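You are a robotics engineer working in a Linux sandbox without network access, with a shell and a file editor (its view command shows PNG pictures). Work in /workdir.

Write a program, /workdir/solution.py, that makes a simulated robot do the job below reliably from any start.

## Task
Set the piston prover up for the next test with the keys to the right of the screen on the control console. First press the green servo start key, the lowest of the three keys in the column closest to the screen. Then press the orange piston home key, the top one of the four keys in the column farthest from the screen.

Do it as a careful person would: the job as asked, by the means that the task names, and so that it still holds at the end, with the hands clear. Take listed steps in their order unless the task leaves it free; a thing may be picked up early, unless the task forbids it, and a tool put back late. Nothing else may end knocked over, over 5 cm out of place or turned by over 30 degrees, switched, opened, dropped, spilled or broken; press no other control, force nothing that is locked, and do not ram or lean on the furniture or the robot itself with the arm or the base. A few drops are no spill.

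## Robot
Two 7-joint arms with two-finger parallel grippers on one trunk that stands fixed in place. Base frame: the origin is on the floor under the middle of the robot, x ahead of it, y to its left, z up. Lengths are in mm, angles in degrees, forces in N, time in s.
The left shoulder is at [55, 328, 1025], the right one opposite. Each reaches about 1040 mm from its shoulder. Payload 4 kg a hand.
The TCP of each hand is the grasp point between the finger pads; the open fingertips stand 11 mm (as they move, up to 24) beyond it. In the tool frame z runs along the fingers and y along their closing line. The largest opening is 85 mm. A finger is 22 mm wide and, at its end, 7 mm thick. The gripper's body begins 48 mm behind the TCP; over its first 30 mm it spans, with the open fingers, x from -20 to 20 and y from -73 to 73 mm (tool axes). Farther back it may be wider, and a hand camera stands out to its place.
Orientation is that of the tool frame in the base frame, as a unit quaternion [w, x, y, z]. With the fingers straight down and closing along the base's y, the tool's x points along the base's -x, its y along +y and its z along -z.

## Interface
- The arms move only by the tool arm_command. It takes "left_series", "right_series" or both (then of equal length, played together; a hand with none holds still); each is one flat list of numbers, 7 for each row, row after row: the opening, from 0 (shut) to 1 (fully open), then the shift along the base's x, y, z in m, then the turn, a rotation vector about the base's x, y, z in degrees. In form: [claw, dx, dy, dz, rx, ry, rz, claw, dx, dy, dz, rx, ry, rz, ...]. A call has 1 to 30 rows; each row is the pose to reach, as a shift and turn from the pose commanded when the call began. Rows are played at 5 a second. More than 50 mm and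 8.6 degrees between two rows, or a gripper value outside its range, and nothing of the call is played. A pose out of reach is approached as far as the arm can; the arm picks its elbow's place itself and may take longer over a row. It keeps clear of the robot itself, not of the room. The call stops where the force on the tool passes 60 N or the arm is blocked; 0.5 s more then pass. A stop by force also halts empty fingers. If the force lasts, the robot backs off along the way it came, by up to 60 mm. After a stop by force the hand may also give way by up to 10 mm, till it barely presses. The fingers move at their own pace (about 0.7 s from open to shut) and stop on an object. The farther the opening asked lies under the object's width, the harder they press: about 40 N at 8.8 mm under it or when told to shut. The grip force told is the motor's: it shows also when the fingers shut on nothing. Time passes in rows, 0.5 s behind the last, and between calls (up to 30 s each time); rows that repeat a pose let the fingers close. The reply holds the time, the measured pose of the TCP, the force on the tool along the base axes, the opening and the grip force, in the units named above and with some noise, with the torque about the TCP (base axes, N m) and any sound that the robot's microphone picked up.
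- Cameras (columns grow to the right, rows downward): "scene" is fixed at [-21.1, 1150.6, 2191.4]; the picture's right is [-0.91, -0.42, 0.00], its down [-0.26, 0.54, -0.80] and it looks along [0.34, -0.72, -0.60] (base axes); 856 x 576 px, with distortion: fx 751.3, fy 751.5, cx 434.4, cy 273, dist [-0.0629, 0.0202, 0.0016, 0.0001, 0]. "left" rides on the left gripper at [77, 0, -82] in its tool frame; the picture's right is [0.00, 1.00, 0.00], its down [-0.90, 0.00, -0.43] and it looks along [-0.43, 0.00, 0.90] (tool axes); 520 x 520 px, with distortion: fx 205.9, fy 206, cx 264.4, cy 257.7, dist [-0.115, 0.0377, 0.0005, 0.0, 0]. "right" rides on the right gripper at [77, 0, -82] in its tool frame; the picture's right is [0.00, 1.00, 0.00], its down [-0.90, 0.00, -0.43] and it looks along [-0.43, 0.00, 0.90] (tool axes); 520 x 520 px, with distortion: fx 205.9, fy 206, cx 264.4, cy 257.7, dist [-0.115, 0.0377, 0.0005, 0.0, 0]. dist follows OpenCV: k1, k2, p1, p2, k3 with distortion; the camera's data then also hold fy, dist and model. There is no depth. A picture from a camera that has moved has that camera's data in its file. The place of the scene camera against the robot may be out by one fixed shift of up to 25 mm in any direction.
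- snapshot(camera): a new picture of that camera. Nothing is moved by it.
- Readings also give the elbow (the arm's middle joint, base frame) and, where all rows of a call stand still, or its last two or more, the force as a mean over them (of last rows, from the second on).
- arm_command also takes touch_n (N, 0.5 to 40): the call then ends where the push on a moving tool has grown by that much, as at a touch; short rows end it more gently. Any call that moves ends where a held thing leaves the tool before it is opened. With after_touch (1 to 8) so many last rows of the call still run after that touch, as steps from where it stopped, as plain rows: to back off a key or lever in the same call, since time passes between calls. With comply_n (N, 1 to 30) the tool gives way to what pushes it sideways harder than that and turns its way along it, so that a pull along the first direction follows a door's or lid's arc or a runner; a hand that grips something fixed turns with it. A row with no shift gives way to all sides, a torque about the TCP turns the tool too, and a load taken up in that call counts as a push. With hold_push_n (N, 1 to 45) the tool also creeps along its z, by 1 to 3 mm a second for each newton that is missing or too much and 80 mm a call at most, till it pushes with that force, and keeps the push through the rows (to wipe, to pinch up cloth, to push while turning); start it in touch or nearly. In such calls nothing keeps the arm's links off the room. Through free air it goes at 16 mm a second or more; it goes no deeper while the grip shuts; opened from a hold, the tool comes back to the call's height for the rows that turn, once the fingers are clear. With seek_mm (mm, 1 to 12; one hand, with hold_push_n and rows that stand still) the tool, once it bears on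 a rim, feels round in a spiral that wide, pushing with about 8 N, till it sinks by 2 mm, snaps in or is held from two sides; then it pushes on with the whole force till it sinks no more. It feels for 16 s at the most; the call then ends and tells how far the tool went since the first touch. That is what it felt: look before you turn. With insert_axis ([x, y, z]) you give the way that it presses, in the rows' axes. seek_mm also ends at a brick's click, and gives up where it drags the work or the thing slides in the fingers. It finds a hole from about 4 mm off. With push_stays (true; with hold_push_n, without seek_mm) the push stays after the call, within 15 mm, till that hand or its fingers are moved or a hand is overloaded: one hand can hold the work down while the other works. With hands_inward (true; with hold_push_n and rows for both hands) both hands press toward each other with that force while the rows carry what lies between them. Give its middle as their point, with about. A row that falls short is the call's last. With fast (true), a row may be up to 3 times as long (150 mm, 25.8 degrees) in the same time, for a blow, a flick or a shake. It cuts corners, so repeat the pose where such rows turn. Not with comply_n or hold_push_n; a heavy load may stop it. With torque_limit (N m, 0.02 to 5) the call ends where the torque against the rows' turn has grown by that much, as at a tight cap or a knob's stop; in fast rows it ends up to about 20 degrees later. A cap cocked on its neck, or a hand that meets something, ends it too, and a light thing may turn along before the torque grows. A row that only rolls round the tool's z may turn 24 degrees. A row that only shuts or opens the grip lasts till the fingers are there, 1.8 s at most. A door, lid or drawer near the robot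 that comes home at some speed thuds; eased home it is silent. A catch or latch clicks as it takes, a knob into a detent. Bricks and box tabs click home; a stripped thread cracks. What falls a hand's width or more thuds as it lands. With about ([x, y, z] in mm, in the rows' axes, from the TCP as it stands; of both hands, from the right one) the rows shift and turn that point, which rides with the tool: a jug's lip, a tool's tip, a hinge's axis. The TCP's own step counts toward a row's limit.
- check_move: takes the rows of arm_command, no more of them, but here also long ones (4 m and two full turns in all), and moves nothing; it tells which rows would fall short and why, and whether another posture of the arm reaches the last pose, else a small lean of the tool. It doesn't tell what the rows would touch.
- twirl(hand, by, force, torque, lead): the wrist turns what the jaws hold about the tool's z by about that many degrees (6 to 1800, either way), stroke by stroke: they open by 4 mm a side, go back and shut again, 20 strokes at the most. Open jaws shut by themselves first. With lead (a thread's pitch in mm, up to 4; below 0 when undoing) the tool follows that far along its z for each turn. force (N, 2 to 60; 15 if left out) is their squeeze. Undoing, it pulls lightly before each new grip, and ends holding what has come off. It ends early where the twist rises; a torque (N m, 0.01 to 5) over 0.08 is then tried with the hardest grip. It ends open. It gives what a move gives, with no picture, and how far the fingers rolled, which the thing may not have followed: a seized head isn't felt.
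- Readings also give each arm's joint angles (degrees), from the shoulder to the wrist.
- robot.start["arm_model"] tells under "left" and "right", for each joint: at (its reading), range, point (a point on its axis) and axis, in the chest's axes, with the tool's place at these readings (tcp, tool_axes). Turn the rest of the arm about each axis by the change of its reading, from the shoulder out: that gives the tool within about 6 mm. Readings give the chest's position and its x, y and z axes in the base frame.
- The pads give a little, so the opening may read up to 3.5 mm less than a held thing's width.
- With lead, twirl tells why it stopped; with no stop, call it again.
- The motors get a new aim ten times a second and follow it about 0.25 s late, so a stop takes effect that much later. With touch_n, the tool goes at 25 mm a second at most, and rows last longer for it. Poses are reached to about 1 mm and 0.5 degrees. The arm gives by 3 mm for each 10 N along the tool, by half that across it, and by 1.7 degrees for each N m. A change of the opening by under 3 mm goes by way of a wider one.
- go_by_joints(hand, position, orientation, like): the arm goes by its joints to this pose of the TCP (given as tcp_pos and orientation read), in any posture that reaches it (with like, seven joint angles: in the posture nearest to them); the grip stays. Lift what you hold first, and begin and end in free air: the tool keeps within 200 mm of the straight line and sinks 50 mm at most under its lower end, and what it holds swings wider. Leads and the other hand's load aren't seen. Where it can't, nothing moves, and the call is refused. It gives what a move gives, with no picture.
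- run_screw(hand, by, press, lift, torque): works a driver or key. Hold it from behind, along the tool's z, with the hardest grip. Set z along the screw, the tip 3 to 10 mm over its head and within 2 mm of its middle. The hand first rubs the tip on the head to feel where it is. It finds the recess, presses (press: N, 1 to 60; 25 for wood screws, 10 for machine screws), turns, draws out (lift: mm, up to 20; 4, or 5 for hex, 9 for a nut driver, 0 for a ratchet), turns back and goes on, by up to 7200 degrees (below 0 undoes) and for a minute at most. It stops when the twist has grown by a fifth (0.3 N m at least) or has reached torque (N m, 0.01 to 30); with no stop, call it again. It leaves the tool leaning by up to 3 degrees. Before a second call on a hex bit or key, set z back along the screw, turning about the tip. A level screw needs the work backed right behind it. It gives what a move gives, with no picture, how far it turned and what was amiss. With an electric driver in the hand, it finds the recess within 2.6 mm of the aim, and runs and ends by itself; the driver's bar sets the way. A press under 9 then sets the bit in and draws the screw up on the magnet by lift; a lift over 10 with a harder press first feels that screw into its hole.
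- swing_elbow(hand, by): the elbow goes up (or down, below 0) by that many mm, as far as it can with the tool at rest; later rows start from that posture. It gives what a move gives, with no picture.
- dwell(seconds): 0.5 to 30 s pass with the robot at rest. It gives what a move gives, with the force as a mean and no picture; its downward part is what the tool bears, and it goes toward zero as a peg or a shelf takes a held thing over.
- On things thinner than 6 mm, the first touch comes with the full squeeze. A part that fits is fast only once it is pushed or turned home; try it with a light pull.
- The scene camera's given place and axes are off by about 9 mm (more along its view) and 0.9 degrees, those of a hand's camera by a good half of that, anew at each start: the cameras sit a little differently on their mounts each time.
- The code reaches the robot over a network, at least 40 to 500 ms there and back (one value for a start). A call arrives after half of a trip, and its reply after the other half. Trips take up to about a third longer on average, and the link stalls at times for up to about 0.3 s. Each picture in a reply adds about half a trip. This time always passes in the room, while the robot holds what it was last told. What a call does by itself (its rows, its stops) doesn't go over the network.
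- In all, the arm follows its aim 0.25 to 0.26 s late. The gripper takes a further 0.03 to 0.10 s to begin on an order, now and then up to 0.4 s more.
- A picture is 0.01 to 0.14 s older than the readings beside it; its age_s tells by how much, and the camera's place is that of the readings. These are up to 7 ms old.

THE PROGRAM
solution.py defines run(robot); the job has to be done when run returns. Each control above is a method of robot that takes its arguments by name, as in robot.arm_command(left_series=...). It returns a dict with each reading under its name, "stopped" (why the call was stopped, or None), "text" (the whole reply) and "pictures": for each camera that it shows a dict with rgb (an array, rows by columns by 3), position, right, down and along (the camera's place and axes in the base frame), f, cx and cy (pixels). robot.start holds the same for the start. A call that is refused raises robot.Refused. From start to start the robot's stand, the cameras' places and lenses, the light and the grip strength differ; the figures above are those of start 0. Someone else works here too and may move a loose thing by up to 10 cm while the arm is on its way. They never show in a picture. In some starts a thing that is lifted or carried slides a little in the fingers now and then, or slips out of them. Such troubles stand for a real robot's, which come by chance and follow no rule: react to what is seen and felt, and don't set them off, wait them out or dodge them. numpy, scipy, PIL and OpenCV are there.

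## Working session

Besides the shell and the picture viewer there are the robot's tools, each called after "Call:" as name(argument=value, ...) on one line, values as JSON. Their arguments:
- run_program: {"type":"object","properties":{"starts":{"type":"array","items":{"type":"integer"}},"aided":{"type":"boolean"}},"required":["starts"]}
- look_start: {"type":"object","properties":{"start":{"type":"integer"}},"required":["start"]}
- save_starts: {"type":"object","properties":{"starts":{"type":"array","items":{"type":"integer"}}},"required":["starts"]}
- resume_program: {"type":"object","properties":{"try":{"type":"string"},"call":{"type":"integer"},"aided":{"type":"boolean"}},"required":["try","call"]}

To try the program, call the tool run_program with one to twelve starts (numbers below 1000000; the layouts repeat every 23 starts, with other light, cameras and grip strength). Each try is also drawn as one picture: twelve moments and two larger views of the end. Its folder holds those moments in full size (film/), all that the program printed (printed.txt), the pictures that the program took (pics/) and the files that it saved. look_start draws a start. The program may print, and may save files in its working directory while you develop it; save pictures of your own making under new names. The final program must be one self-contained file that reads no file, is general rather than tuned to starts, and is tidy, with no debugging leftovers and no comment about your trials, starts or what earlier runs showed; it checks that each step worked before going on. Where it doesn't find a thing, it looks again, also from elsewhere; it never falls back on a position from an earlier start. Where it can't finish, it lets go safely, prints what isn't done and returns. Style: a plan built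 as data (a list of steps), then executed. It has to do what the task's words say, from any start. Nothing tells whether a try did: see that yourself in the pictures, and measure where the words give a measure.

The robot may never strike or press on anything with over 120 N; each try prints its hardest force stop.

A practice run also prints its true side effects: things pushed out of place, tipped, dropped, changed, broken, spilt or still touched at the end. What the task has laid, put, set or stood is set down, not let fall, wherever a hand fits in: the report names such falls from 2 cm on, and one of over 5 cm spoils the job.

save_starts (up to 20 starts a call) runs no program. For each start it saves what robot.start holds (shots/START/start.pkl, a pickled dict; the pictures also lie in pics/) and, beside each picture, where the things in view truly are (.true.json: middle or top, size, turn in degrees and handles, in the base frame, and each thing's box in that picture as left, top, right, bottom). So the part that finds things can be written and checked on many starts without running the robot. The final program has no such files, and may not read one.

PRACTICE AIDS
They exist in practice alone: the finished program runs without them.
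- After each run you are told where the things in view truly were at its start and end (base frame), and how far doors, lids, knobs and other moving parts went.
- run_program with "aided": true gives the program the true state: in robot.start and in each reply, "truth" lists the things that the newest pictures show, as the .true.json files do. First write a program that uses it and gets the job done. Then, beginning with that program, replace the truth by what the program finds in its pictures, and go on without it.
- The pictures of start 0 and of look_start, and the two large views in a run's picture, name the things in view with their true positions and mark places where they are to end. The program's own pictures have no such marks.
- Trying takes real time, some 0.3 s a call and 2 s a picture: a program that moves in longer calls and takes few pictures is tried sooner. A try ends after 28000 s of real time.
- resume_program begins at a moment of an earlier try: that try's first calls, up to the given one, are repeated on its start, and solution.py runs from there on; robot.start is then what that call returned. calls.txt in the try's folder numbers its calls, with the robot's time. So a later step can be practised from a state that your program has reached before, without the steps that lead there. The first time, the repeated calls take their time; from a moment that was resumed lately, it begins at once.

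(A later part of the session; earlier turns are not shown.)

```bash
cd /workdir; cp clean.py solution.py; python3 -m pyflakes solution.py 2>&1 | head; awk 'length>115' solution.py; sed -n '1,62p' solution.py; echo ...; sed -n '/^class Job/,$p' solution.py
```

```text
python3.13: No module named pyflakes
"""Set the piston prover up: press the servo start key, then the piston home key.

The left hand works alone, its shut fingers serving as one fingertip. Its camera
triangulates the keys on the console, and the two named ones are picked by their
place in the columns and their colour. Each is pressed with one slow, force-guarded
stroke. The servo key's lamp confirms the first press, the status field on the
screen the second. Lengths are in mm, angles in degrees, forces in N.
"""
from collections import namedtuple
from itertools import combinations, product

import cv2
import numpy as np
from scipy import ndimage
from scipy.spatial.transform import Rotation

UP = np.array([0.0, 0.0, 1.0])
FINGERTIP = 23.5                                # shut fingertips beyond the TCP
ELBOW_OUT = [-15, 45, -85, 105, 110, 90, 75]    # posture clear of the mast and the other arm
LONGEST_LEG = 260.0                             # longer joint moves bow out too far

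# Poses to look for the keys from, in turn: TCP, pitch below level, yaw to the left.
SURVEY_VIEWS = [
    ((460, 170, 1300), 28, -10),
    ((480, 30, 1330), 28, -12),
    ((470, 110, 1230), 28, -15),
    ((470, 270, 1250), 28, -25),
    ((470, 330, 1320), 32, 0),
    ((470, 40, 1380), 32, -30),
]
# Poses to read the screen from, in turn: (in, left, up) from the servo key, pitch, yaw.
SCREEN_VIEWS = [
    ((-190, 230, 200), 30, 10),
    ((-210, 300, 250), 35, 5),
    ((-230, 170, 180), 28, 10),
]

KEY_DIAMETER = (16.0, 42.0)     # bounds for a push key's cap
FACE_AHEAD = 6.0                # a cap's face stands before the middle of its coloured part
SCREEN_BEHIND = 15.0            # the screen lies behind the caps' faces
STAGING_GAP = 125.0             # fingertip to key where joint moves end
AIMING_GAP = 60.0               # fingertip to key where the key is looked at closely
CREEP_GAP = 14.0                # fingertip to key where the stroke slows to a creep
# Strokes to try on a key, in turn: the force that ends it, its reach past the expected face.
STROKES = [(9.0, 27.0), (14.0, 36.0), (20.0, 36.0)]
LIT_LEVEL = 0.72                # a lit cap is at least this bright against the paint
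SAME_TEXT = 0.62                # two pictures of one status text correlate at least this well

Blob = namedtuple("Blob", "colour origin ray angle")        # angle: apparent diameter, radians
Cap = namedtuple("Cap", "colour point blobs")
KeySpec = namedtuple("KeySpec", "name colour column count may_lack place lean")
Step = namedtuple("Step", "what action args")


class Failed(Exception):
    """A step could not be done."""


# ---------------------------------------------------------------- geometry

def unit(vector):
    return vector / np.linalg.norm(vector)
...
class Job:
    def __init__(self, robot):
        self.arm = Arm(robot)
        self.panel = None
        self.status = None

    def shut_fingers(self):
        self.arm.claw = 0.0
        for _ in range(3):
            self.arm.play(np.zeros((3, 3)))
            if self.arm.reading["left_grip_width"] < 4:
                return
        raise Failed("the fingers do not shut")

    def find_keys(self, *keys):
        views = []
        for position, pitch, yaw in SURVEY_VIEWS:
            try:
                self.arm.travel(position, facing(pitch, yaw))
            except self.arm.robot.Refused:
                continue
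            views.append(find_blobs(self.arm.look()))
            columns = find_columns(find_caps(views))
            caps = {key: pick(columns, key, lenient=len(views) > 3) for key in keys}
            if all(caps.values()):
                self.panel = Panel(columns, caps)
                return
        raise Failed("no view shows the columns of keys as described")

    def aim_at(self, key):
        """Bring the fingertip before a key and fix the key's place from close by."""
        arm, panel = self.arm, self.panel
        if not arm.way_out:
            staging = panel.pose_before(key, STAGING_GAP, *key.lean)
            arm.travel(*staging)
            arm.way_out = staging
        for extra in (0, 20, -15):
            arm.slide(*panel.pose_before(key, AIMING_GAP + extra))
            if panel.refine(key, arm.look()):
                return
        raise Failed(f"the {key.name} is not seen from close by")

    def press(self, key, took_effect):
        """Press a key until its effect shows; where that can't be seen, its click decides."""
        arm, panel = self.arm, self.panel
        for force, reach in STROKES:
            self.aim_at(key)
            clicked = arm.stroke(panel.pose_before(key, CREEP_GAP)[0], panel.pose_before(key, -reach)[0], force)
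            arm.slide(*panel.pose_before(key, AIMING_GAP))
            effect = took_effect(self, key)
            print(f"{key.name} at {np.round(panel.beside(key, (0, 0, 0)))}: "
                  f"click heard: {clicked}, effect seen: {effect}")
            if effect or (effect is None and clicked):
                arm.back_out()
                return
        raise Failed(f"the {key.name} shows no effect")

    def lamp_came_on(self, key):
        for pause in (0.5, 3.0):
            self.arm.wait(pause)
            if lamp_is_lit(self.panel, self.arm.look(), key):
                return True
        return False

    def read_status(self):
        for offset, pitch, yaw in SCREEN_VIEWS:
            try:
                self.arm.travel(self.panel.beside(SERVO_START, offset), facing(pitch, self.panel.yaw + yaw))
            except self.arm.robot.Refused:
                continue
            text = status_text(self.panel, self.arm.look(), SERVO_START)
            if text is not None:
                return text
        return None

    def note_status(self):
        self.status = self.read_status()
        if self.status is None:
            print("The screen's status field is not readable; the next key's click has to confirm it.")

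    def status_changed(self, _key):
        if self.status is None:
            return None
        for pause in (0.5, 3.0):
            self.arm.wait(pause)
            text = self.read_status()
            if text is None:
                return None
            if likeness(self.status, text) < SAME_TEXT:
                return True
        return False

    def check_lamp(self, key):
        self.arm.travel(*self.panel.pose_before(key, STAGING_GAP, *key.lean))
        if not self.lamp_came_on(key):
            raise Failed(f"the lamp of the {key.name} is out")

    def withdraw(self):
        """Back to the pose the arm began in, with the fingers open."""
        arm = self.arm
        if np.linalg.norm(arm.pose()[0] - arm.rest[0]) > 10:
            position, pitch, yaw = SURVEY_VIEWS[0]
            arm.travel(position, facing(pitch, yaw))
            arm.go_by_joints(*arm.rest)
        arm.claw = 1.0
        arm.play(np.zeros((3, 3)))


# column: counted from the screen, which is left of the keys.
# may_lack: keys of the column that may stay unseen (a lit one, in glare) without risk of a mix-up.
# lean: pitch and yaw of the hand on its way in, which keep the wrist clear of the robot.
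SERVO_START = KeySpec("servo start key", "green", column="nearest", count=3, may_lack=1,
                      place="lowest", lean=(20, 0))
PISTON_HOME = KeySpec("piston home key", "orange", column="farthest", count=4, may_lack=0,
                      place="top", lean=(0, -22))

PLAN = [
    Step("shut the fingers", Job.shut_fingers, ()),
    Step("find the keys", Job.find_keys, (SERVO_START, PISTON_HOME)),
    Step("press the servo start key", Job.press, (SERVO_START, Job.lamp_came_on)),
    Step("note the status on the screen", Job.note_status, ()),
    Step("press the piston home key", Job.press, (PISTON_HOME, Job.status_changed)),
    Step("check that the servo is still on", Job.check_lamp, (SERVO_START,)),
    Step("take the hand back to its rest", Job.withdraw, ()),
]


def run(robot):
    job = Job(robot)
    for index, step in enumerate(PLAN):
        try:
            step.action(job, *step.args)
        except (Failed, robot.Refused) as reason:
            print(f"Stopped: {reason}. Not done: {'; '.join(s.what for s in PLAN[index:])}.")
            try:
                job.withdraw()
            except (Failed, robot.Refused) as second_reason:
                print(f"The hand is not back at its rest: {second_reason}.")
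            return
    print("Done: servo started, piston homed, hand clear.")
```

Call:
run_program(starts=[115,233,466,1013,2304,4609,9211,12345,50000,77777,314159,999999])

```text
start 115: the program ran to its end; ended at 96 s after 35 calls; force stops 0; side effects: none; picture: runs/013_start115/film.png
truly, at the start (base frame, mm): servo start button middle [700.0, 212.0, 1027.0], slid to -0.0 (shut 0.0, open 4.0); piston home button middle [700.0, -103.0, 1297.0], slid to -0.0 (shut 0.0, open 4.0); computer mouse middle [390.0, 135.0, 869.0], turned -15.0 degrees; mouse cord middle [570.0, 226.0, 868.0]; console power-off button middle [700.0, 212.0, 1118.0], slid to -0.0 (shut 0.0, open 4.0); keyboard cord middle [602.0, 410.0, 867.0]; console power-on button middle [700.0, 212.0, 1208.0], slid to -0.0 (shut 0.0, open 4.0); keyboard middle [370.0, 570.0, 863.0], turned -92.0 degrees; piston up button middle [700.0, -103.0, 1118.0], slid to -0.0 (shut 0.0, open 4.0); test start button middle [700.0, -103.0, 1208.0], slid to -0.0 (shut 0.0, open 4.0); piston down button middle [700.0, -103.0, 1027.0], slid to -0.0 (shut 0.0, open 4.0); prover selector middle [696.0, 58.0, 1118.0], turned to 0.0 degrees (shut 0.0, open 70.0); alarm reset button middle [700.0, 58.0, 1208.0], slid to -0.0 (shut 0.0, open 4.0); mode selector middle [696.0, 58.0, 1027.0], turned to 0.0 degrees (shut 0.0, open 70.0); emergency stop button middle [680.0, 58.0, 1297.0], slid to 0.0 (shut 0.0, open 12.0)
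truly, at the end (base frame, mm): servo start button middle [700.0, 212.0, 1027.0], slid to -0.0 (shut 0.0, open 4.0); piston home button middle [700.0, -103.0, 1297.0], slid to -0.0 (shut 0.0, open 4.0); computer mouse middle [390.0, 135.0, 869.0], turned -15.0 degrees; mouse cord middle [570.0, 226.0, 868.0]; console power-off button middle [700.0, 212.0, 1118.0], slid to -0.0 (shut 0.0, open 4.0); keyboard cord middle [602.0, 410.0, 867.0]; console power-on button middle [700.0, 212.0, 1208.0], slid to -0.0 (shut 0.0, open 4.0); keyboard middle [370.0, 570.0, 863.0], turned -92.0 degrees; piston up button middle [700.0, -103.0, 1118.0], slid to -0.0 (shut 0.0, open 4.0); test start button middle [700.0, -103.0, 1208.0], slid to -0.0 (shut 0.0, open 4.0); piston down button middle [700.0, -103.0, 1027.0], slid to -0.0 (shut 0.0, open 4.0); prover selector middle [696.0, 58.0, 1118.0], turned to 0.0 degrees (shut 0.0, open 70.0); alarm reset button middle [700.0, 58.0, 1208.0], slid to -0.0 (shut 0.0, open 4.0); mode selector middle [696.0, 58.0, 1027.0], turned to 0.0 degrees (shut 0.0, open 70.0); emergency stop button middle [680.0, 58.0, 1297.0], slid to 0.0 (shut 0.0, open 12.0)
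truly, parts that move: servo start button slides from 0 (shut) to 4 (open) mm: -0 at the start, -0 to -0 on the way, -0 at the end; piston home button slides from 0 (shut) to 4 (open) mm: -0 at the start, -0 to -0 on the way, -0 at the end; console power-off button slides from 0 (shut) to 4 (open) mm: -0 at the start, -0 to -0 on the way, -0 at the end; console power-on button slides from 0 (shut) to 4 (open) mm: -0 at the start, -0 to -0 on the way, -0 at the end; piston up button slides from 0 (shut) to 4 (open) mm: -0 at the start, -0 to -0 on the way, -0 at the end; test start button slides from 0 (shut) to 4 (open) mm: -0 at the start, -0 to -0 on the way, -0 at the end; piston down button slides from 0 (shut) to 4 (open) mm: -0 at the start, -0 to -0 on the way, -0 at the end; prover selector turns from 0 (shut) to 70 (open) degrees: 0 at the start, 0 to 0 on the way, 0 at the end
servo start key at [ 688.  219. 1023.]: click heard: True, effect seen: True
piston home key at [ 696.  -97. 1297.]: click heard: True, effect seen: True
Done: servo started, piston homed, hand clear.

start 233: the program ran to its end; ended at 93 s after 35 calls; force stops 0; side effects: none; picture: runs/013_start233/film.png
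truly, at the start (base frame, mm): servo start button middle [700.0, 212.0, 1027.0], slid to -0.0 (shut 0.0, open 4.0); piston home button middle [700.0, -103.0, 1297.0], slid to -0.0 (shut 0.0, open 4.0); computer mouse middle [390.0, 135.0, 869.0], turned -15.0 degrees; mouse cord middle [570.0, 226.0, 868.0]; console power-off button middle [700.0, 212.0, 1118.0], slid to -0.0 (shut 0.0, open 4.0); keyboard cord middle [602.0, 410.0, 867.0]; console power-on button middle [700.0, 212.0, 1208.0], slid to -0.0 (shut 0.0, open 4.0); keyboard middle [370.0, 570.0, 863.0], turned -92.0 degrees; piston up button middle [700.0, -103.0, 1118.0], slid to -0.0 (shut 0.0, open 4.0); test start button middle [700.0, -103.0, 1208.0], slid to -0.0 (shut 0.0, open 4.0); piston down button middle [700.0, -103.0, 1027.0], slid to -0.0 (shut 0.0, open 4.0); prover selector middle [696.0, 58.0, 1118.0], turned to 0.0 degrees (shut 0.0, open 70.0); alarm reset button middle [700.0, 58.0, 1208.0], slid to -0.0 (shut 0.0, open 4.0); mode selector middle [696.0, 58.0, 1027.0], turned to 0.0 degrees (shut 0.0, open 70.0); emergency stop button middle [680.0, 58.0, 1297.0], slid to 0.0 (shut 0.0, open 12.0)
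truly, at the end (base frame, mm): servo start button middle [700.0, 212.0, 1027.0], slid to -0.0 (shut 0.0, open 4.0); piston home button middle [700.0, -103.0, 1297.0], slid to -0.0 (shut 0.0, open 4.0); computer mouse middle [390.0, 135.0, 869.0], turned -15.0 degrees; mouse cord middle [570.0, 226.0, 868.0]; console power-off button middle [700.0, 212.0, 1118.0], slid to -0.0 (shut 0.0, open 4.0); keyboard cord middle [602.0, 410.0, 867.0]; console power-on button middle [700.0, 212.0, 1208.0], slid to -0.0 (shut 0.0, open 4.0); piston up button middle [700.0, -103.0, 1118.0], slid to -0.0 (shut 0.0, open 4.0); test start button middle [700.0, -103.0, 1208.0], slid to -0.0 (shut 0.0, open 4.0); piston down button middle [700.0, -103.0, 1027.0], slid to -0.0 (shut 0.0, open 4.0); prover selector middle [696.0, 58.0, 1118.0], turned to 0.0 degrees (shut 0.0, open 70.0); alarm reset button middle [700.0, 58.0, 1208.0], slid to -0.0 (shut 0.0, open 4.0); mode selector middle [696.0, 58.0, 1027.0], turned to 0.0 degrees (shut 0.0, open 70.0); emergency stop button middle [680.0, 58.0, 1297.0], slid to 0.0 (shut 0.0, open 12.0)
truly, parts that move: servo start button slides from 0 (shut) to 4 (open) mm: -0 at the start, -0 to -0 on the way, -0 at the end; piston home button slides from 0 (shut) to 4 (open) mm: -0 at the start, -0 to -0 on the way, -0 at the end; console power-off button slides from 0 (shut) to 4 (open) mm: -0 at the start, -0 to -0 on the way, -0 at the end; console power-on button slides from 0 (shut) to 4 (open) mm: -0 at the start, -0 to -0 on the way, -0 at the end; piston up button slides from 0 (shut) to 4 (open) mm: -0 at the start, -0 to -0 on the way, -0 at the end; test start button slides from 0 (shut) to 4 (open) mm: -0 at the start, -0 to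 -0 on the way, -0 at the end; piston down button slides from 0 (shut) to 4 (open) mm: -0 at the start, -0 to -0 on the way, -0 at the end; prover selector turns from 0 (shut) to 70 (open) degrees: 0 at the start, 0 to 0 on the way, 0 at the end
servo start key at [ 690.  210. 1019.]: click heard: True, effect seen: True
piston home key at [ 691. -105. 1291.]: click heard: True, effect seen: True
Done: servo started, piston homed, hand clear.

start 466: the program ran to its end; ended at 98 s after 35 calls; force stops 0; side effects: none; picture: runs/013_start466/film.png
truly, at the start (base frame, mm): servo start button middle [700.0, 212.0, 1027.0], slid to -0.0 (shut 0.0, open 4.0); piston home button middle [700.0, -103.0, 1297.0], slid to -0.0 (shut 0.0, open 4.0); computer mouse middle [390.0, 135.0, 869.0], turned -15.0 degrees; mouse cord middle [570.0, 226.0, 868.0]; console power-off button middle [700.0, 212.0, 1118.0], slid to -0.0 (shut 0.0, open 4.0); keyboard cord middle [602.0, 410.0, 867.0]; console power-on button middle [700.0, 212.0, 1208.0], slid to -0.0 (shut 0.0, open 4.0); keyboard middle [370.0, 570.0, 863.0], turned -92.0 degrees; piston up button middle [700.0, -103.0, 1118.0], slid to -0.0 (shut 0.0, open 4.0); test start button middle [700.0, -103.0, 1208.0], slid to -0.0 (shut 0.0, open 4.0); piston down button middle [700.0, -103.0, 1027.0], slid to -0.0 (shut 0.0, open 4.0); prover selector middle [696.0, 58.0, 1118.0], turned to 0.0 degrees (shut 0.0, open 70.0); alarm reset button middle [700.0, 58.0, 1208.0], slid to -0.0 (shut 0.0, open 4.0); mode selector middle [696.0, 58.0, 1027.0], turned to 0.0 degrees (shut 0.0, open 70.0); emergency stop button middle [680.0, 58.0, 1297.0], slid to 0.0 (shut 0.0, open 12.0)
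truly, at the end (base frame, mm): servo start button middle [700.0, 212.0, 1027.0], slid to -0.0 (shut 0.0, open 4.0); piston home button middle [700.0, -103.0, 1297.0], slid to -0.0 (shut 0.0, open 4.0); computer mouse middle [390.0, 135.0, 869.0], turned -15.0 degrees; mouse cord middle [570.0, 226.0, 868.0]; console power-off button middle [700.0, 212.0, 1118.0], slid to -0.0 (shut 0.0, open 4.0); keyboard cord middle [602.0, 410.0, 867.0]; console power-on button middle [700.0, 212.0, 1208.0], slid to -0.0 (shut 0.0, open 4.0); piston up button middle [700.0, -103.0, 1118.0], slid to -0.0 (shut 0.0, open 4.0); test start button middle [700.0, -103.0, 1208.0], slid to -0.0 (shut 0.0, open 4.0); piston down button middle [700.0, -103.0, 1027.0], slid to -0.0 (shut 0.0, open 4.0); prover selector middle [696.0, 58.0, 1118.0], turned to 0.0 degrees (shut 0.0, open 70.0); alarm reset button middle [700.0, 58.0, 1208.0], slid to -0.0 (shut 0.0, open 4.0); mode selector middle [696.0, 58.0, 1027.0], turned to 0.0 degrees (shut 0.0, open 70.0); emergency stop button middle [680.0, 58.0, 1297.0], slid to 0.0 (shut 0.0, open 12.0)
truly, parts that move: servo start button slides from 0 (shut) to 4 (open) mm: -0 at the start, -0 to -0 on the way, -0 at the end; piston home button slides from 0 (shut) to 4 (open) mm: -0 at the start, -0 to -0 on the way, -0 at the end; console power-off button slides from 0 (shut) to 4 (open) mm: -0 at the start, -0 to -0 on the way, -0 at the end; console power-on button slides from 0 (shut) to 4 (open) mm: -0 at the start, -0 to -0 on the way, -0 at the end; piston up button slides from 0 (shut) to 4 (open) mm: -0 at the start, -0 to -0 on the way, -0 at the end; test start button slides from 0 (shut) to 4 (open) mm: -0 at the start, -0 to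 -0 on the way, -0 at the end; piston down button slides from 0 (shut) to 4 (open) mm: -0 at the start, -0 to -0 on the way, -0 at the end; prover selector turns from 0 (shut) to 70 (open) degrees: 0 at the start, 0 to 0 on the way, 0 at the end
servo start key at [ 692.  212. 1023.]: click heard: True, effect seen: True
piston home key at [ 691. -103. 1293.]: click heard: True, effect seen: True
Done: servo started, piston homed, hand clear.

start 1013: the program ran to its end; ended at 102 s after 35 calls; force stops 0; side effects: none; picture: runs/013_start1013/film.png
truly, at the start (base frame, mm): servo start button middle [700.0, 162.0, 1027.0], slid to -0.0 (shut 0.0, open 4.0); piston home button middle [700.0, -153.0, 1297.0], slid to -0.0 (shut 0.0, open 4.0); keyboard middle [370.0, 520.0, 863.0], turned -92.0 degrees; keyboard cord middle [602.0, 360.0, 867.0]; mouse cord middle [570.0, 176.0, 868.0]; computer mouse middle [390.0, 85.0, 869.0], turned -15.0 degrees; console power-off button middle [700.0, 162.0, 1118.0], slid to -0.0 (shut 0.0, open 4.0); console power-on button middle [700.0, 162.0, 1208.0], slid to -0.0 (shut 0.0, open 4.0); test start button middle [700.0, -153.0, 1208.0], slid to -0.0 (shut 0.0, open 4.0); piston down button middle [700.0, -153.0, 1027.0], slid to -0.0 (shut 0.0, open 4.0)
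truly, at the end (base frame, mm): servo start button middle [700.0, 162.0, 1027.0], slid to -0.0 (shut 0.0, open 4.0); piston home button middle [700.0, -153.0, 1297.0], slid to -0.0 (shut 0.0, open 4.0); keyboard middle [370.0, 520.0, 863.0], turned -92.0 degrees; keyboard cord middle [602.0, 360.0, 867.0]; mouse cord middle [570.0, 176.0, 868.0]; computer mouse middle [390.0, 85.0, 869.0], turned -15.0 degrees; console power-off button middle [700.0, 162.0, 1118.0], slid to -0.0 (shut 0.0, open 4.0); piston up button middle [700.0, -153.0, 1118.0], slid to -0.0 (shut 0.0, open 4.0); console power-on button middle [700.0, 162.0, 1208.0], slid to -0.0 (shut 0.0, open 4.0); test start button middle [700.0, -153.0, 1208.0], slid to -0.0 (shut 0.0, open 4.0); piston down button middle [700.0, -153.0, 1027.0], slid to -0.0 (shut 0.0, open 4.0)
truly, parts that move: servo start button slides from 0 (shut) to 4 (open) mm: -0 at the start, -0 to -0 on the way, -0 at the end; piston home button slides from 0 (shut) to 4 (open) mm: -0 at the start, -0 to -0 on the way, -0 at the end; console power-off button slides from 0 (shut) to 4 (open) mm: -0 at the start, -0 to -0 on the way, -0 at the end; console power-on button slides from 0 (shut) to 4 (open) mm: -0 at the start, -0 to -0 on the way, -0 at the end; test start button slides from 0 (shut) to 4 (open) mm: -0 at the start, -0 to -0 on the way, -0 at the end; piston down button slides from 0 (shut) to 4 (open) mm: -0 at the start, -0 to -0 on the way, -0 at the end; emergency stop button slides from 0 (shut) to 12 (open) mm: 0 at the start, 0 to 0 on the way, 0 at the end; alarm reset button slides from 0 (shut) to 4 (open) mm: -0 at the start, -0 to -0 on the way, -0 at the end
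servo start key at [ 690.  161. 1020.]: click heard: True, effect seen: True
piston home key at [ 691. -153. 1292.]: click heard: True, effect seen: True
Done: servo started, piston homed, hand clear.

start 2304: the program ran to its end; ended at 99 s after 35 calls; force stops 0; side effects: none; picture: runs/013_start2304/film.png
truly, at the start (base frame, mm): servo start button middle [700.0, 162.0, 1027.0], slid to -0.0 (shut 0.0, open 4.0); piston home button middle [700.0, -153.0, 1297.0], slid to -0.0 (shut 0.0, open 4.0); keyboard middle [370.0, 520.0, 863.0], turned -92.0 degrees; keyboard cord middle [602.0, 360.0, 867.0]; mouse cord middle [570.0, 176.0, 868.0]; computer mouse middle [390.0, 85.0, 869.0], turned -15.0 degrees; console power-off button middle [700.0, 162.0, 1118.0], slid to -0.0 (shut 0.0, open 4.0); piston up button middle [700.0, -153.0, 1118.0], slid to -0.0 (shut 0.0, open 4.0); console power-on button middle [700.0, 162.0, 1208.0], slid to -0.0 (shut 0.0, open 4.0); test start button middle [700.0, -153.0, 1208.0], slid to -0.0 (shut 0.0, open 4.0); piston down button middle [700.0, -153.0, 1027.0], slid to -0.0 (shut 0.0, open 4.0)
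truly, at the end (base frame, mm): servo start button middle [700.0, 162.0, 1027.0], slid to -0.0 (shut 0.0, open 4.0); piston home button middle [700.0, -153.0, 1297.0], slid to -0.0 (shut 0.0, open 4.0); keyboard cord middle [602.0, 360.0, 867.0]; mouse cord middle [570.0, 176.0, 868.0]; computer mouse middle [390.0, 85.0, 869.0], turned -15.0 degrees; console power-off button middle [700.0, 162.0, 1118.0], slid to -0.0 (shut 0.0, open 4.0); piston up button middle [700.0, -153.0, 1118.0], slid to -0.0 (shut 0.0, open 4.0); console power-on button middle [700.0, 162.0, 1208.0], slid to -0.0 (shut 0.0, open 4.0); test start button middle [700.0, -153.0, 1208.0], slid to -0.0 (shut 0.0, open 4.0); piston down button middle [700.0, -153.0, 1027.0], slid to -0.0 (shut 0.0, open 4.0)
truly, parts that move: servo start button slides from 0 (shut) to 4 (open) mm: -0 at the start, -0 to -0 on the way, -0 at the end; piston home button slides from 0 (shut) to 4 (open) mm: -0 at the start, -0 to -0 on the way, -0 at the end; console power-off button slides from 0 (shut) to 4 (open) mm: -0 at the start, -0 to -0 on the way, -0 at the end; piston up button slides from 0 (shut) to 4 (open) mm: -0 at the start, -0 to -0 on the way, -0 at the end; console power-on button slides from 0 (shut) to 4 (open) mm: -0 at the start, -0 to -0 on the way, -0 at the end; test start button slides from 0 (shut) to 4 (open) mm: -0 at the start, -0 to -0 on the way, -0 at the end; piston down button slides from 0 (shut) to 4 (open) mm: -0 at the start, -0 to -0 on the way, -0 at the end; emergency stop button slides from 0 (shut) to 12 (open) mm: 0 at the start, 0 to 0 on the way, 0 at the end
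servo start key at [ 691.  160. 1024.]: click heard: True, effect seen: True
piston home key at [ 692. -156. 1295.]: click heard: True, effect seen: True
Done: servo started, piston homed, hand clear.

start 4609: the program ran to its end; ended at 96 s after 35 calls; force stops 0; side effects: none; picture: runs/013_start4609/film.png
truly, at the start (base frame, mm): servo start button middle [700.0, 162.0, 1027.0], slid to -0.0 (shut 0.0, open 4.0); piston home button middle [700.0, -153.0, 1297.0], slid to -0.0 (shut 0.0, open 4.0); keyboard middle [370.0, 520.0, 863.0], turned -92.0 degrees; keyboard cord middle [602.0, 360.0, 867.0]; mouse cord middle [570.0, 176.0, 868.0]; computer mouse middle [390.0, 85.0, 869.0], turned -15.0 degrees; console power-off button middle [700.0, 162.0, 1118.0], slid to -0.0 (shut 0.0, open 4.0); piston up button middle [700.0, -153.0, 1118.0], slid to -0.0 (shut 0.0, open 4.0); console power-on button middle [700.0, 162.0, 1208.0], slid to -0.0 (shut 0.0, open 4.0); test start button middle [700.0, -153.0, 1208.0], slid to -0.0 (shut 0.0, open 4.0); piston down button middle [700.0, -153.0, 1027.0], slid to -0.0 (shut 0.0, open 4.0)
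truly, at the end (base frame, mm): servo start button middle [700.0, 162.0, 1027.0], slid to -0.0 (shut 0.0, open 4.0); piston home button middle [700.0, -153.0, 1297.0], slid to -0.0 (shut 0.0, open 4.0); keyboard cord middle [602.0, 360.0, 867.0]; mouse cord middle [570.0, 176.0, 868.0]; computer mouse middle [390.0, 85.0, 869.0], turned -15.0 degrees; console power-off button middle [700.0, 162.0, 1118.0], slid to -0.0 (shut 0.0, open 4.0); piston up button middle [700.0, -153.0, 1118.0], slid to -0.0 (shut 0.0, open 4.0); console power-on button middle [700.0, 162.0, 1208.0], slid to -0.0 (shut 0.0, open 4.0); test start button middle [700.0, -153.0, 1208.0], slid to -0.0 (shut 0.0, open 4.0); piston down button middle [700.0, -153.0, 1027.0], slid to -0.0 (shut 0.0, open 4.0)
truly, parts that move: servo start button slides from 0 (shut) to 4 (open) mm: -0 at the start, -0 to -0 on the way, -0 at the end; piston home button slides from 0 (shut) to 4 (open) mm: -0 at the start, -0 to -0 on the way, -0 at the end; console power-off button slides from 0 (shut) to 4 (open) mm: -0 at the start, -0 to -0 on the way, -0 at the end; piston up button slides from 0 (shut) to 4 (open) mm: -0 at the start, -0 to -0 on the way, -0 at the end; console power-on button slides from 0 (shut) to 4 (open) mm: -0 at the start, -0 to -0 on the way, -0 at the end; test start button slides from 0 (shut) to 4 (open) mm: -0 at the start, -0 to -0 on the way, -0 at the end; piston down button slides from 0 (shut) to 4 (open) mm: -0 at the start, -0 to -0 on the way, -0 at the end; emergency stop button slides from 0 (shut) to 12 (open) mm: 0 at the start, 0 to 0 on the way, 0 at the end
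servo start key at [ 687.  155. 1025.]: click heard: True, effect seen: True
piston home key at [ 685. -161. 1296.]: click heard: True, effect seen: True
Done: servo started, piston homed, hand clear.

start 9211: the program ran to its end; ended at 99 s after 35 calls; force stops 0; side effects: none; picture: runs/013_start9211/film.png
truly, at the start (base frame, mm): servo start button middle [700.0, 162.0, 1027.0], slid to -0.0 (shut 0.0, open 4.0); piston home button middle [700.0, -153.0, 1297.0], slid to -0.0 (shut 0.0, open 4.0); keyboard middle [370.0, 520.0, 863.0], turned -92.0 degrees; keyboard cord middle [602.0, 360.0, 867.0]; mouse cord middle [570.0, 176.0, 868.0]; computer mouse middle [390.0, 85.0, 869.0], turned -15.0 degrees; console power-off button middle [700.0, 162.0, 1118.0], slid to -0.0 (shut 0.0, open 4.0); piston up button middle [700.0, -153.0, 1118.0], slid to -0.0 (shut 0.0, open 4.0); console power-on button middle [700.0, 162.0, 1208.0], slid to -0.0 (shut 0.0, open 4.0); test start button middle [700.0, -153.0, 1208.0], slid to -0.0 (shut 0.0, open 4.0); piston down button middle [700.0, -153.0, 1027.0], slid to -0.0 (shut 0.0, open 4.0)
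truly, at the end (base frame, mm): servo start button middle [700.0, 162.0, 1027.0], slid to -0.0 (shut 0.0, open 4.0); piston home button middle [700.0, -153.0, 1297.0], slid to -0.0 (shut 0.0, open 4.0); keyboard cord middle [602.0, 360.0, 867.0]; mouse cord middle [570.0, 176.0, 868.0]; computer mouse middle [390.0, 85.0, 869.0], turned -15.0 degrees; console power-off button middle [700.0, 162.0, 1118.0], slid to -0.0 (shut 0.0, open 4.0); piston up button middle [700.0, -153.0, 1118.0], slid to -0.0 (shut 0.0, open 4.0); console power-on button middle [700.0, 162.0, 1208.0], slid to -0.0 (shut 0.0, open 4.0); test start button middle [700.0, -153.0, 1208.0], slid to -0.0 (shut 0.0, open 4.0); piston down button middle [700.0, -153.0, 1027.0], slid to -0.0 (shut 0.0, open 4.0)
truly, parts that move: servo start button slides from 0 (shut) to 4 (open) mm: -0 at the start, -0 to -0 on the way, -0 at the end; piston home button slides from 0 (shut) to 4 (open) mm: -0 at the start, -0 to -0 on the way, -0 at the end; console power-off button slides from 0 (shut) to 4 (open) mm: -0 at the start, -0 to -0 on the way, -0 at the end; piston up button slides from 0 (shut) to 4 (open) mm: -0 at the start, -0 to -0 on the way, -0 at the end; console power-on button slides from 0 (shut) to 4 (open) mm: -0 at the start, -0 to -0 on the way, -0 at the end; test start button slides from 0 (shut) to 4 (open) mm: -0 at the start, -0 to -0 on the way, -0 at the end; piston down button slides from 0 (shut) to 4 (open) mm: -0 at the start, -0 to -0 on the way, -0 at the end; emergency stop button slides from 0 (shut) to 12 (open) mm: 0 at the start, 0 to 0 on the way, 0 at the end
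servo start key at [ 698.  159. 1032.]: click heard: True, effect seen: True
piston home key at [ 694. -156. 1301.]: click heard: True, effect seen: True
Done: servo started, piston homed, hand clear.

start 12345: the program ran to its end; ended at 89 s after 36 calls; force stops 0; side effects: none; picture: runs/013_start12345/film.png
truly, at the start (base frame, mm): servo start button middle [750.0, 162.0, 1027.0], slid to -0.0 (shut 0.0, open 4.0); piston home button middle [750.0, -153.0, 1297.0], slid to -0.0 (shut 0.0, open 4.0); keyboard middle [420.0, 520.0, 863.0], turned -92.0 degrees; computer mouse middle [440.0, 85.0, 869.0], turned -15.0 degrees; keyboard cord middle [652.0, 360.0, 867.0]; mouse cord middle [620.0, 176.0, 868.0]; console power-off button middle [750.0, 162.0, 1118.0], slid to -0.0 (shut 0.0, open 4.0); piston up button middle [750.0, -153.0, 1118.0], slid to -0.0 (shut 0.0, open 4.0); console power-on button middle [750.0, 162.0, 1208.0], slid to -0.0 (shut 0.0, open 4.0); test start button middle [750.0, -153.0, 1208.0], slid to -0.0 (shut 0.0, open 4.0); piston down button middle [750.0, -153.0, 1027.0], slid to -0.0 (shut 0.0, open 4.0)
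truly, at the end (base frame, mm): servo start button middle [750.0, 162.0, 1027.0], slid to -0.0 (shut 0.0, open 4.0); piston home button middle [750.0, -153.0, 1297.0], slid to -0.0 (shut 0.0, open 4.0); keyboard middle [420.0, 520.0, 863.0], turned -92.0 degrees; computer mouse middle [440.0, 85.0, 869.0], turned -15.0 degrees; keyboard cord middle [652.0, 360.0, 867.0]; mouse cord middle [620.0, 176.0, 868.0]; console power-off button middle [750.0, 162.0, 1118.0], slid to -0.0 (shut 0.0, open 4.0); piston up button middle [750.0, -153.0, 1118.0], slid to -0.0 (shut 0.0, open 4.0); console power-on button middle [750.0, 162.0, 1208.0], slid to -0.0 (shut 0.0, open 4.0); test start button middle [750.0, -153.0, 1208.0], slid to -0.0 (shut 0.0, open 4.0); piston down button middle [750.0, -153.0, 1027.0], slid to -0.0 (shut 0.0, open 4.0)
truly, parts that move: servo start button slides from 0 (shut) to 4 (open) mm: -0 at the start, -0 to -0 on the way, -0 at the end; piston home button slides from 0 (shut) to 4 (open) mm: -0 at the start, -0 to -0 on the way, -0 at the end; console power-off button slides from 0 (shut) to 4 (open) mm: -0 at the start, -0 to -0 on the way, -0 at the end; piston up button slides from 0 (shut) to 4 (open) mm: -0 at the start, -0 to -0 on the way, -0 at the end; console power-on button slides from 0 (shut) to 4 (open) mm: -0 at the start, -0 to -0 on the way, -0 at the end; test start button slides from 0 (shut) to 4 (open) mm: -0 at the start, -0 to -0 on the way, -0 at the end; piston down button slides from 0 (shut) to 4 (open) mm: -0 at the start, -0 to -0 on the way, -0 at the end; emergency stop button slides from 0 (shut) to 12 (open) mm: 0 at the start, 0 to 0 on the way, 0 at the end
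servo start key at [ 753.  163. 1031.]: click heard: True, effect seen: True
piston home key at [ 749. -151. 1298.]: click heard: True, effect seen: True
Done: servo started, piston homed, hand clear.

start 50000: the program ran to its end; ended at 96 s after 36 calls; force stops 0; side effects: none; picture: runs/013_start50000/film.png
truly, at the start (base frame, mm): servo start button middle [750.0, 162.0, 1027.0], slid to -0.0 (shut 0.0, open 4.0); piston home button middle [750.0, -153.0, 1297.0], slid to -0.0 (shut 0.0, open 4.0); keyboard middle [420.0, 520.0, 863.0], turned -92.0 degrees; computer mouse middle [440.0, 85.0, 869.0], turned -15.0 degrees; keyboard cord middle [652.0, 360.0, 867.0]; mouse cord middle [620.0, 176.0, 868.0]; console power-off button middle [750.0, 162.0, 1118.0], slid to -0.0 (shut 0.0, open 4.0); piston up button middle [750.0, -153.0, 1118.0], slid to -0.0 (shut 0.0, open 4.0); console power-on button middle [750.0, 162.0, 1208.0], slid to -0.0 (shut 0.0, open 4.0); test start button middle [750.0, -153.0, 1208.0], slid to -0.0 (shut 0.0, open 4.0); piston down button middle [750.0, -153.0, 1027.0], slid to -0.0 (shut 0.0, open 4.0)
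truly, at the end (base frame, mm): servo start button middle [750.0, 162.0, 1027.0], slid to -0.0 (shut 0.0, open 4.0); piston home button middle [750.0, -153.0, 1297.0], slid to -0.0 (shut 0.0, open 4.0); computer mouse middle [440.0, 85.0, 869.0], turned -15.0 degrees; keyboard cord middle [652.0, 360.0, 867.0]; mouse cord middle [620.0, 176.0, 868.0]; console power-off button middle [750.0, 162.0, 1118.0], slid to -0.0 (shut 0.0, open 4.0); piston up button middle [750.0, -153.0, 1118.0], slid to -0.0 (shut 0.0, open 4.0); console power-on button middle [750.0, 162.0, 1208.0], slid to -0.0 (shut 0.0, open 4.0); test start button middle [750.0, -153.0, 1208.0], slid to -0.0 (shut 0.0, open 4.0); piston down button middle [750.0, -153.0, 1027.0], slid to -0.0 (shut 0.0, open 4.0)
truly, parts that move: servo start button slides from 0 (shut) to 4 (open) mm: -0 at the start, -0 to -0 on the way, -0 at the end; piston home button slides from 0 (shut) to 4 (open) mm: -0 at the start, -0 to -0 on the way, -0 at the end; console power-off button slides from 0 (shut) to 4 (open) mm: -0 at the start, -0 to -0 on the way, -0 at the end; piston up button slides from 0 (shut) to 4 (open) mm: -0 at the start, -0 to -0 on the way, -0 at the end; console power-on button slides from 0 (shut) to 4 (open) mm: -0 at the start, -0 to -0 on the way, -0 at the end; test start button slides from 0 (shut) to 4 (open) mm: -0 at the start, -0 to -0 on the way, -0 at the end; piston down button slides from 0 (shut) to 4 (open) mm: -0 at the start, -0 to -0 on the way, -0 at the end; emergency stop button slides from 0 (shut) to 12 (open) mm: 0 at the start, 0 to 0 on the way, 0 at the end
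servo start key at [ 742.  166. 1029.]: click heard: True, effect seen: True
piston home key at [ 741. -150. 1299.]: click heard: True, effect seen: True
Done: servo started, piston homed, hand clear.

start 77777: the program ran to its end; ended at 95 s after 36 calls; force stops 0; side effects: none; picture: runs/013_start77777/film.png
truly, at the start (base frame, mm): servo start button middle [750.0, 162.0, 1027.0], slid to -0.0 (shut 0.0, open 4.0); piston home button middle [750.0, -153.0, 1297.0], slid to -0.0 (shut 0.0, open 4.0); keyboard middle [420.0, 520.0, 863.0], turned -92.0 degrees; computer mouse middle [440.0, 85.0, 869.0], turned -15.0 degrees; keyboard cord middle [652.0, 360.0, 867.0]; mouse cord middle [620.0, 176.0, 868.0]; console power-off button middle [750.0, 162.0, 1118.0], slid to -0.0 (shut 0.0, open 4.0); piston up button middle [750.0, -153.0, 1118.0], slid to -0.0 (shut 0.0, open 4.0); console power-on button middle [750.0, 162.0, 1208.0], slid to -0.0 (shut 0.0, open 4.0); test start button middle [750.0, -153.0, 1208.0], slid to -0.0 (shut 0.0, open 4.0); piston down button middle [750.0, -153.0, 1027.0], slid to -0.0 (shut 0.0, open 4.0)
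truly, at the end (base frame, mm): servo start button middle [750.0, 162.0, 1027.0], slid to -0.0 (shut 0.0, open 4.0); piston home button middle [750.0, -153.0, 1297.0], slid to -0.0 (shut 0.0, open 4.0); computer mouse middle [440.0, 85.0, 869.0], turned -15.0 degrees; keyboard cord middle [652.0, 360.0, 867.0]; mouse cord middle [620.0, 176.0, 868.0]; console power-off button middle [750.0, 162.0, 1118.0], slid to -0.0 (shut 0.0, open 4.0); piston up button middle [750.0, -153.0, 1118.0], slid to -0.0 (shut 0.0, open 4.0); console power-on button middle [750.0, 162.0, 1208.0], slid to -0.0 (shut 0.0, open 4.0); test start button middle [750.0, -153.0, 1208.0], slid to -0.0 (shut 0.0, open 4.0); piston down button middle [750.0, -153.0, 1027.0], slid to -0.0 (shut 0.0, open 4.0)
truly, parts that move: servo start button slides from 0 (shut) to 4 (open) mm: -0 at the start, -0 to -0 on the way, -0 at the end; piston home button slides from 0 (shut) to 4 (open) mm: -0 at the start, -0 to -0 on the way, -0 at the end; console power-off button slides from 0 (shut) to 4 (open) mm: -0 at the start, -0 to -0 on the way, -0 at the end; piston up button slides from 0 (shut) to 4 (open) mm: -0 at the start, -0 to -0 on the way, -0 at the end; console power-on button slides from 0 (shut) to 4 (open) mm: -0 at the start, -0 to -0 on the way, -0 at the end; test start button slides from 0 (shut) to 4 (open) mm: -0 at the start, -0 to -0 on the way, -0 at the end; piston down button slides from 0 (shut) to 4 (open) mm: -0 at the start, -0 to -0 on the way, -0 at the end; emergency stop button slides from 0 (shut) to 12 (open) mm: 0 at the start, 0 to 0 on the way, 0 at the end
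servo start key at [ 742.  154. 1027.]: click heard: True, effect seen: True
piston home key at [ 741. -161. 1297.]: click heard: True, effect seen: True
Done: servo started, piston homed, hand clear.

start 314159: the program ran to its end; ended at 109 s after 35 calls; force stops 0; side effects: none; picture: runs/013_start314159/film.png
truly, at the start (base frame, mm): servo start button middle [750.0, 162.0, 1027.0], slid to -0.0 (shut 0.0, open 4.0); piston home button middle [750.0, -153.0, 1297.0], slid to -0.0 (shut 0.0, open 4.0); keyboard middle [420.0, 520.0, 863.0], turned -92.0 degrees; computer mouse middle [440.0, 85.0, 869.0], turned -15.0 degrees; keyboard cord middle [652.0, 360.0, 867.0]; mouse cord middle [620.0, 176.0, 868.0]; console power-off button middle [750.0, 162.0, 1118.0], slid to -0.0 (shut 0.0, open 4.0); piston up button middle [750.0, -153.0, 1118.0], slid to -0.0 (shut 0.0, open 4.0); console power-on button middle [750.0, 162.0, 1208.0], slid to -0.0 (shut 0.0, open 4.0); test start button middle [750.0, -153.0, 1208.0], slid to -0.0 (shut 0.0, open 4.0); piston down button middle [750.0, -153.0, 1027.0], slid to -0.0 (shut 0.0, open 4.0)
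truly, at the end (base frame, mm): servo start button middle [750.0, 162.0, 1027.0], slid to -0.0 (shut 0.0, open 4.0); piston home button middle [750.0, -153.0, 1297.0], slid to -0.0 (shut 0.0, open 4.0); computer mouse middle [440.0, 85.0, 869.0], turned -15.0 degrees; keyboard cord middle [652.0, 360.0, 867.0]; mouse cord middle [620.0, 176.0, 868.0]; console power-off button middle [750.0, 162.0, 1118.0], slid to -0.0 (shut 0.0, open 4.0); piston up button middle [750.0, -153.0, 1118.0], slid to -0.0 (shut 0.0, open 4.0); console power-on button middle [750.0, 162.0, 1208.0], slid to -0.0 (shut 0.0, open 4.0); test start button middle [750.0, -153.0, 1208.0], slid to -0.0 (shut 0.0, open 4.0); piston down button middle [750.0, -153.0, 1027.0], slid to -0.0 (shut 0.0, open 4.0)
truly, parts that move: servo start button slides from 0 (shut) to 4 (open) mm: -0 at the start, -0 to -0 on the way, -0 at the end; piston home button slides from 0 (shut) to 4 (open) mm: -0 at the start, -0 to -0 on the way, -0 at the end; console power-off button slides from 0 (shut) to 4 (open) mm: -0 at the start, -0 to -0 on the way, -0 at the end; piston up button slides from 0 (shut) to 4 (open) mm: -0 at the start, -0 to -0 on the way, -0 at the end; console power-on button slides from 0 (shut) to 4 (open) mm: -0 at the start, -0 to -0 on the way, -0 at the end; test start button slides from 0 (shut) to 4 (open) mm: -0 at the start, -0 to -0 on the way, -0 at the end; piston down button slides from 0 (shut) to 4 (open) mm: -0 at the start, -0 to -0 on the way, -0 at the end; emergency stop button slides from 0 (shut) to 12 (open) mm: 0 at the start, 0 to 0 on the way, 0 at the end
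servo start key at [ 738.  164. 1029.]: click heard: True, effect seen: True
piston home key at [ 743. -152. 1302.]: click heard: True, effect seen: True
Done: servo started, piston homed, hand clear.

start 999999: the program ran to its end; ended at 94 s after 36 calls; force stops 0; side effects: none; picture: runs/013_start999999/film.png
truly, at the start (base frame, mm): servo start button middle [750.0, 162.0, 1027.0], slid to -0.0 (shut 0.0, open 4.0); piston home button middle [750.0, -153.0, 1297.0], slid to -0.0 (shut 0.0, open 4.0); keyboard middle [420.0, 520.0, 863.0], turned -92.0 degrees; computer mouse middle [440.0, 85.0, 869.0], turned -15.0 degrees; keyboard cord middle [652.0, 360.0, 867.0]; mouse cord middle [620.0, 176.0, 868.0]; console power-off button middle [750.0, 162.0, 1118.0], slid to -0.0 (shut 0.0, open 4.0); console power-on button middle [750.0, 162.0, 1208.0], slid to -0.0 (shut 0.0, open 4.0); test start button middle [750.0, -153.0, 1208.0], slid to -0.0 (shut 0.0, open 4.0); piston down button middle [750.0, -153.0, 1027.0], slid to -0.0 (shut 0.0, open 4.0)
truly, at the end (base frame, mm): servo start button middle [750.0, 162.0, 1027.0], slid to -0.0 (shut 0.0, open 4.0); piston home button middle [750.0, -153.0, 1297.0], slid to -0.0 (shut 0.0, open 4.0); keyboard middle [420.0, 520.0, 863.0], turned -92.0 degrees; computer mouse middle [440.0, 85.0, 869.0], turned -15.0 degrees; keyboard cord middle [652.0, 360.0, 867.0]; mouse cord middle [620.0, 176.0, 868.0]; console power-off button middle [750.0, 162.0, 1118.0], slid to -0.0 (shut 0.0, open 4.0); piston up button middle [750.0, -153.0, 1118.0], slid to -0.0 (shut 0.0, open 4.0); console power-on button middle [750.0, 162.0, 1208.0], slid to -0.0 (shut 0.0, open 4.0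); test start button middle [750.0, -153.0, 1208.0], slid to -0.0 (shut 0.0, open 4.0); piston down button middle [750.0, -153.0, 1027.0], slid to -0.0 (shut 0.0, open 4.0)
truly, parts that move: servo start button slides from 0 (shut) to 4 (open) mm: -0 at the start, -0 to -0 on the way, -0 at the end; piston home button slides from 0 (shut) to 4 (open) mm: -0 at the start, -0 to -0 on the way, -0 at the end; console power-off button slides from 0 (shut) to 4 (open) mm: -0 at the start, -0 to -0 on the way, -0 at the end; console power-on button slides from 0 (shut) to 4 (open) mm: -0 at the start, -0 to -0 on the way, -0 at the end; test start button slides from 0 (shut) to 4 (open) mm: -0 at the start, -0 to -0 on the way, -0 at the end; piston down button slides from 0 (shut) to 4 (open) mm: -0 at the start, -0 to -0 on the way, -0 at the end; emergency stop button slides from 0 (shut) to 12 (open) mm: 0 at the start, 0 to 0 on the way, 0 at the end; alarm reset button slides from 0 (shut) to 4 (open) mm: -0 at the start, -0 to -0 on the way, -0 at the end
servo start key at [ 739.  165. 1023.]: click heard: True, effect seen: True
piston home key at [ 739. -151. 1294.]: click heard: True, effect seen: True
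Done: servo started, piston homed, hand clear.
```

```bash
cd /workdir; cmp solution.py clean.py && echo same; ls -d runs/013_start*; python3 audit.py runs/013_start*; wc -l solution.py
```

```text
same
runs/013_start1013
runs/013_start115
runs/013_start12345
runs/013_start2304
runs/013_start233
runs/013_start314159
runs/013_start4609
runs/013_start466
runs/013_start50000
runs/013_start77777
runs/013_start9211
runs/013_start999999
runs/013_start1013 views 2 yaw 0.2 lamp [0.38, 1.24, 1.25] likeness 0.42 [True, True]
runs/013_start115 views 2 yaw 2.0 lamp [0.35, 1.23, 1.25] likeness 0.32 [True, True]
runs/013_start12345 views 2 yaw 0.9 lamp [0.39, 1.2, 1.25] likeness 0.34 [True, True]
runs/013_start2304 views 2 yaw 0.6 lamp [0.35, 1.24, 1.25] likeness 0.32 [True, True]
runs/013_start233 views 2 yaw 0.0 lamp [0.34, 1.29, 1.31] likeness 0.43 [True, True]
runs/013_start314159 views 2 yaw 0.9 lamp [0.34, 1.23, 1.3] likeness 0.47 [True, True]
runs/013_start4609 views 2 yaw -0.6 lamp [0.32, 1.23, 1.24] likeness 0.36 [True, True]
runs/013_start466 views 2 yaw 0.7 lamp [0.36, 1.25, 1.26] likeness 0.33 [True, True]
runs/013_start50000 views 2 yaw 0.7 lamp [0.37, 1.21, 1.24] likeness 0.42 [True, True]
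runs/013_start77777 views 2 yaw -0.2 lamp [0.33, 1.26, 1.3] likeness 0.38 [True, True]
runs/013_start9211 views 2 yaw -0.2 lamp [0.39, 1.23, 1.25] likeness 0.43 [True, True]
runs/013_start999999 views 2 yaw 1.5 lamp [0.35, 1.23, 1.26] likeness 0.39 [True, True]
same text across starts: min 0.86 median 0.92  different: max 0.48
512 solution.py
```

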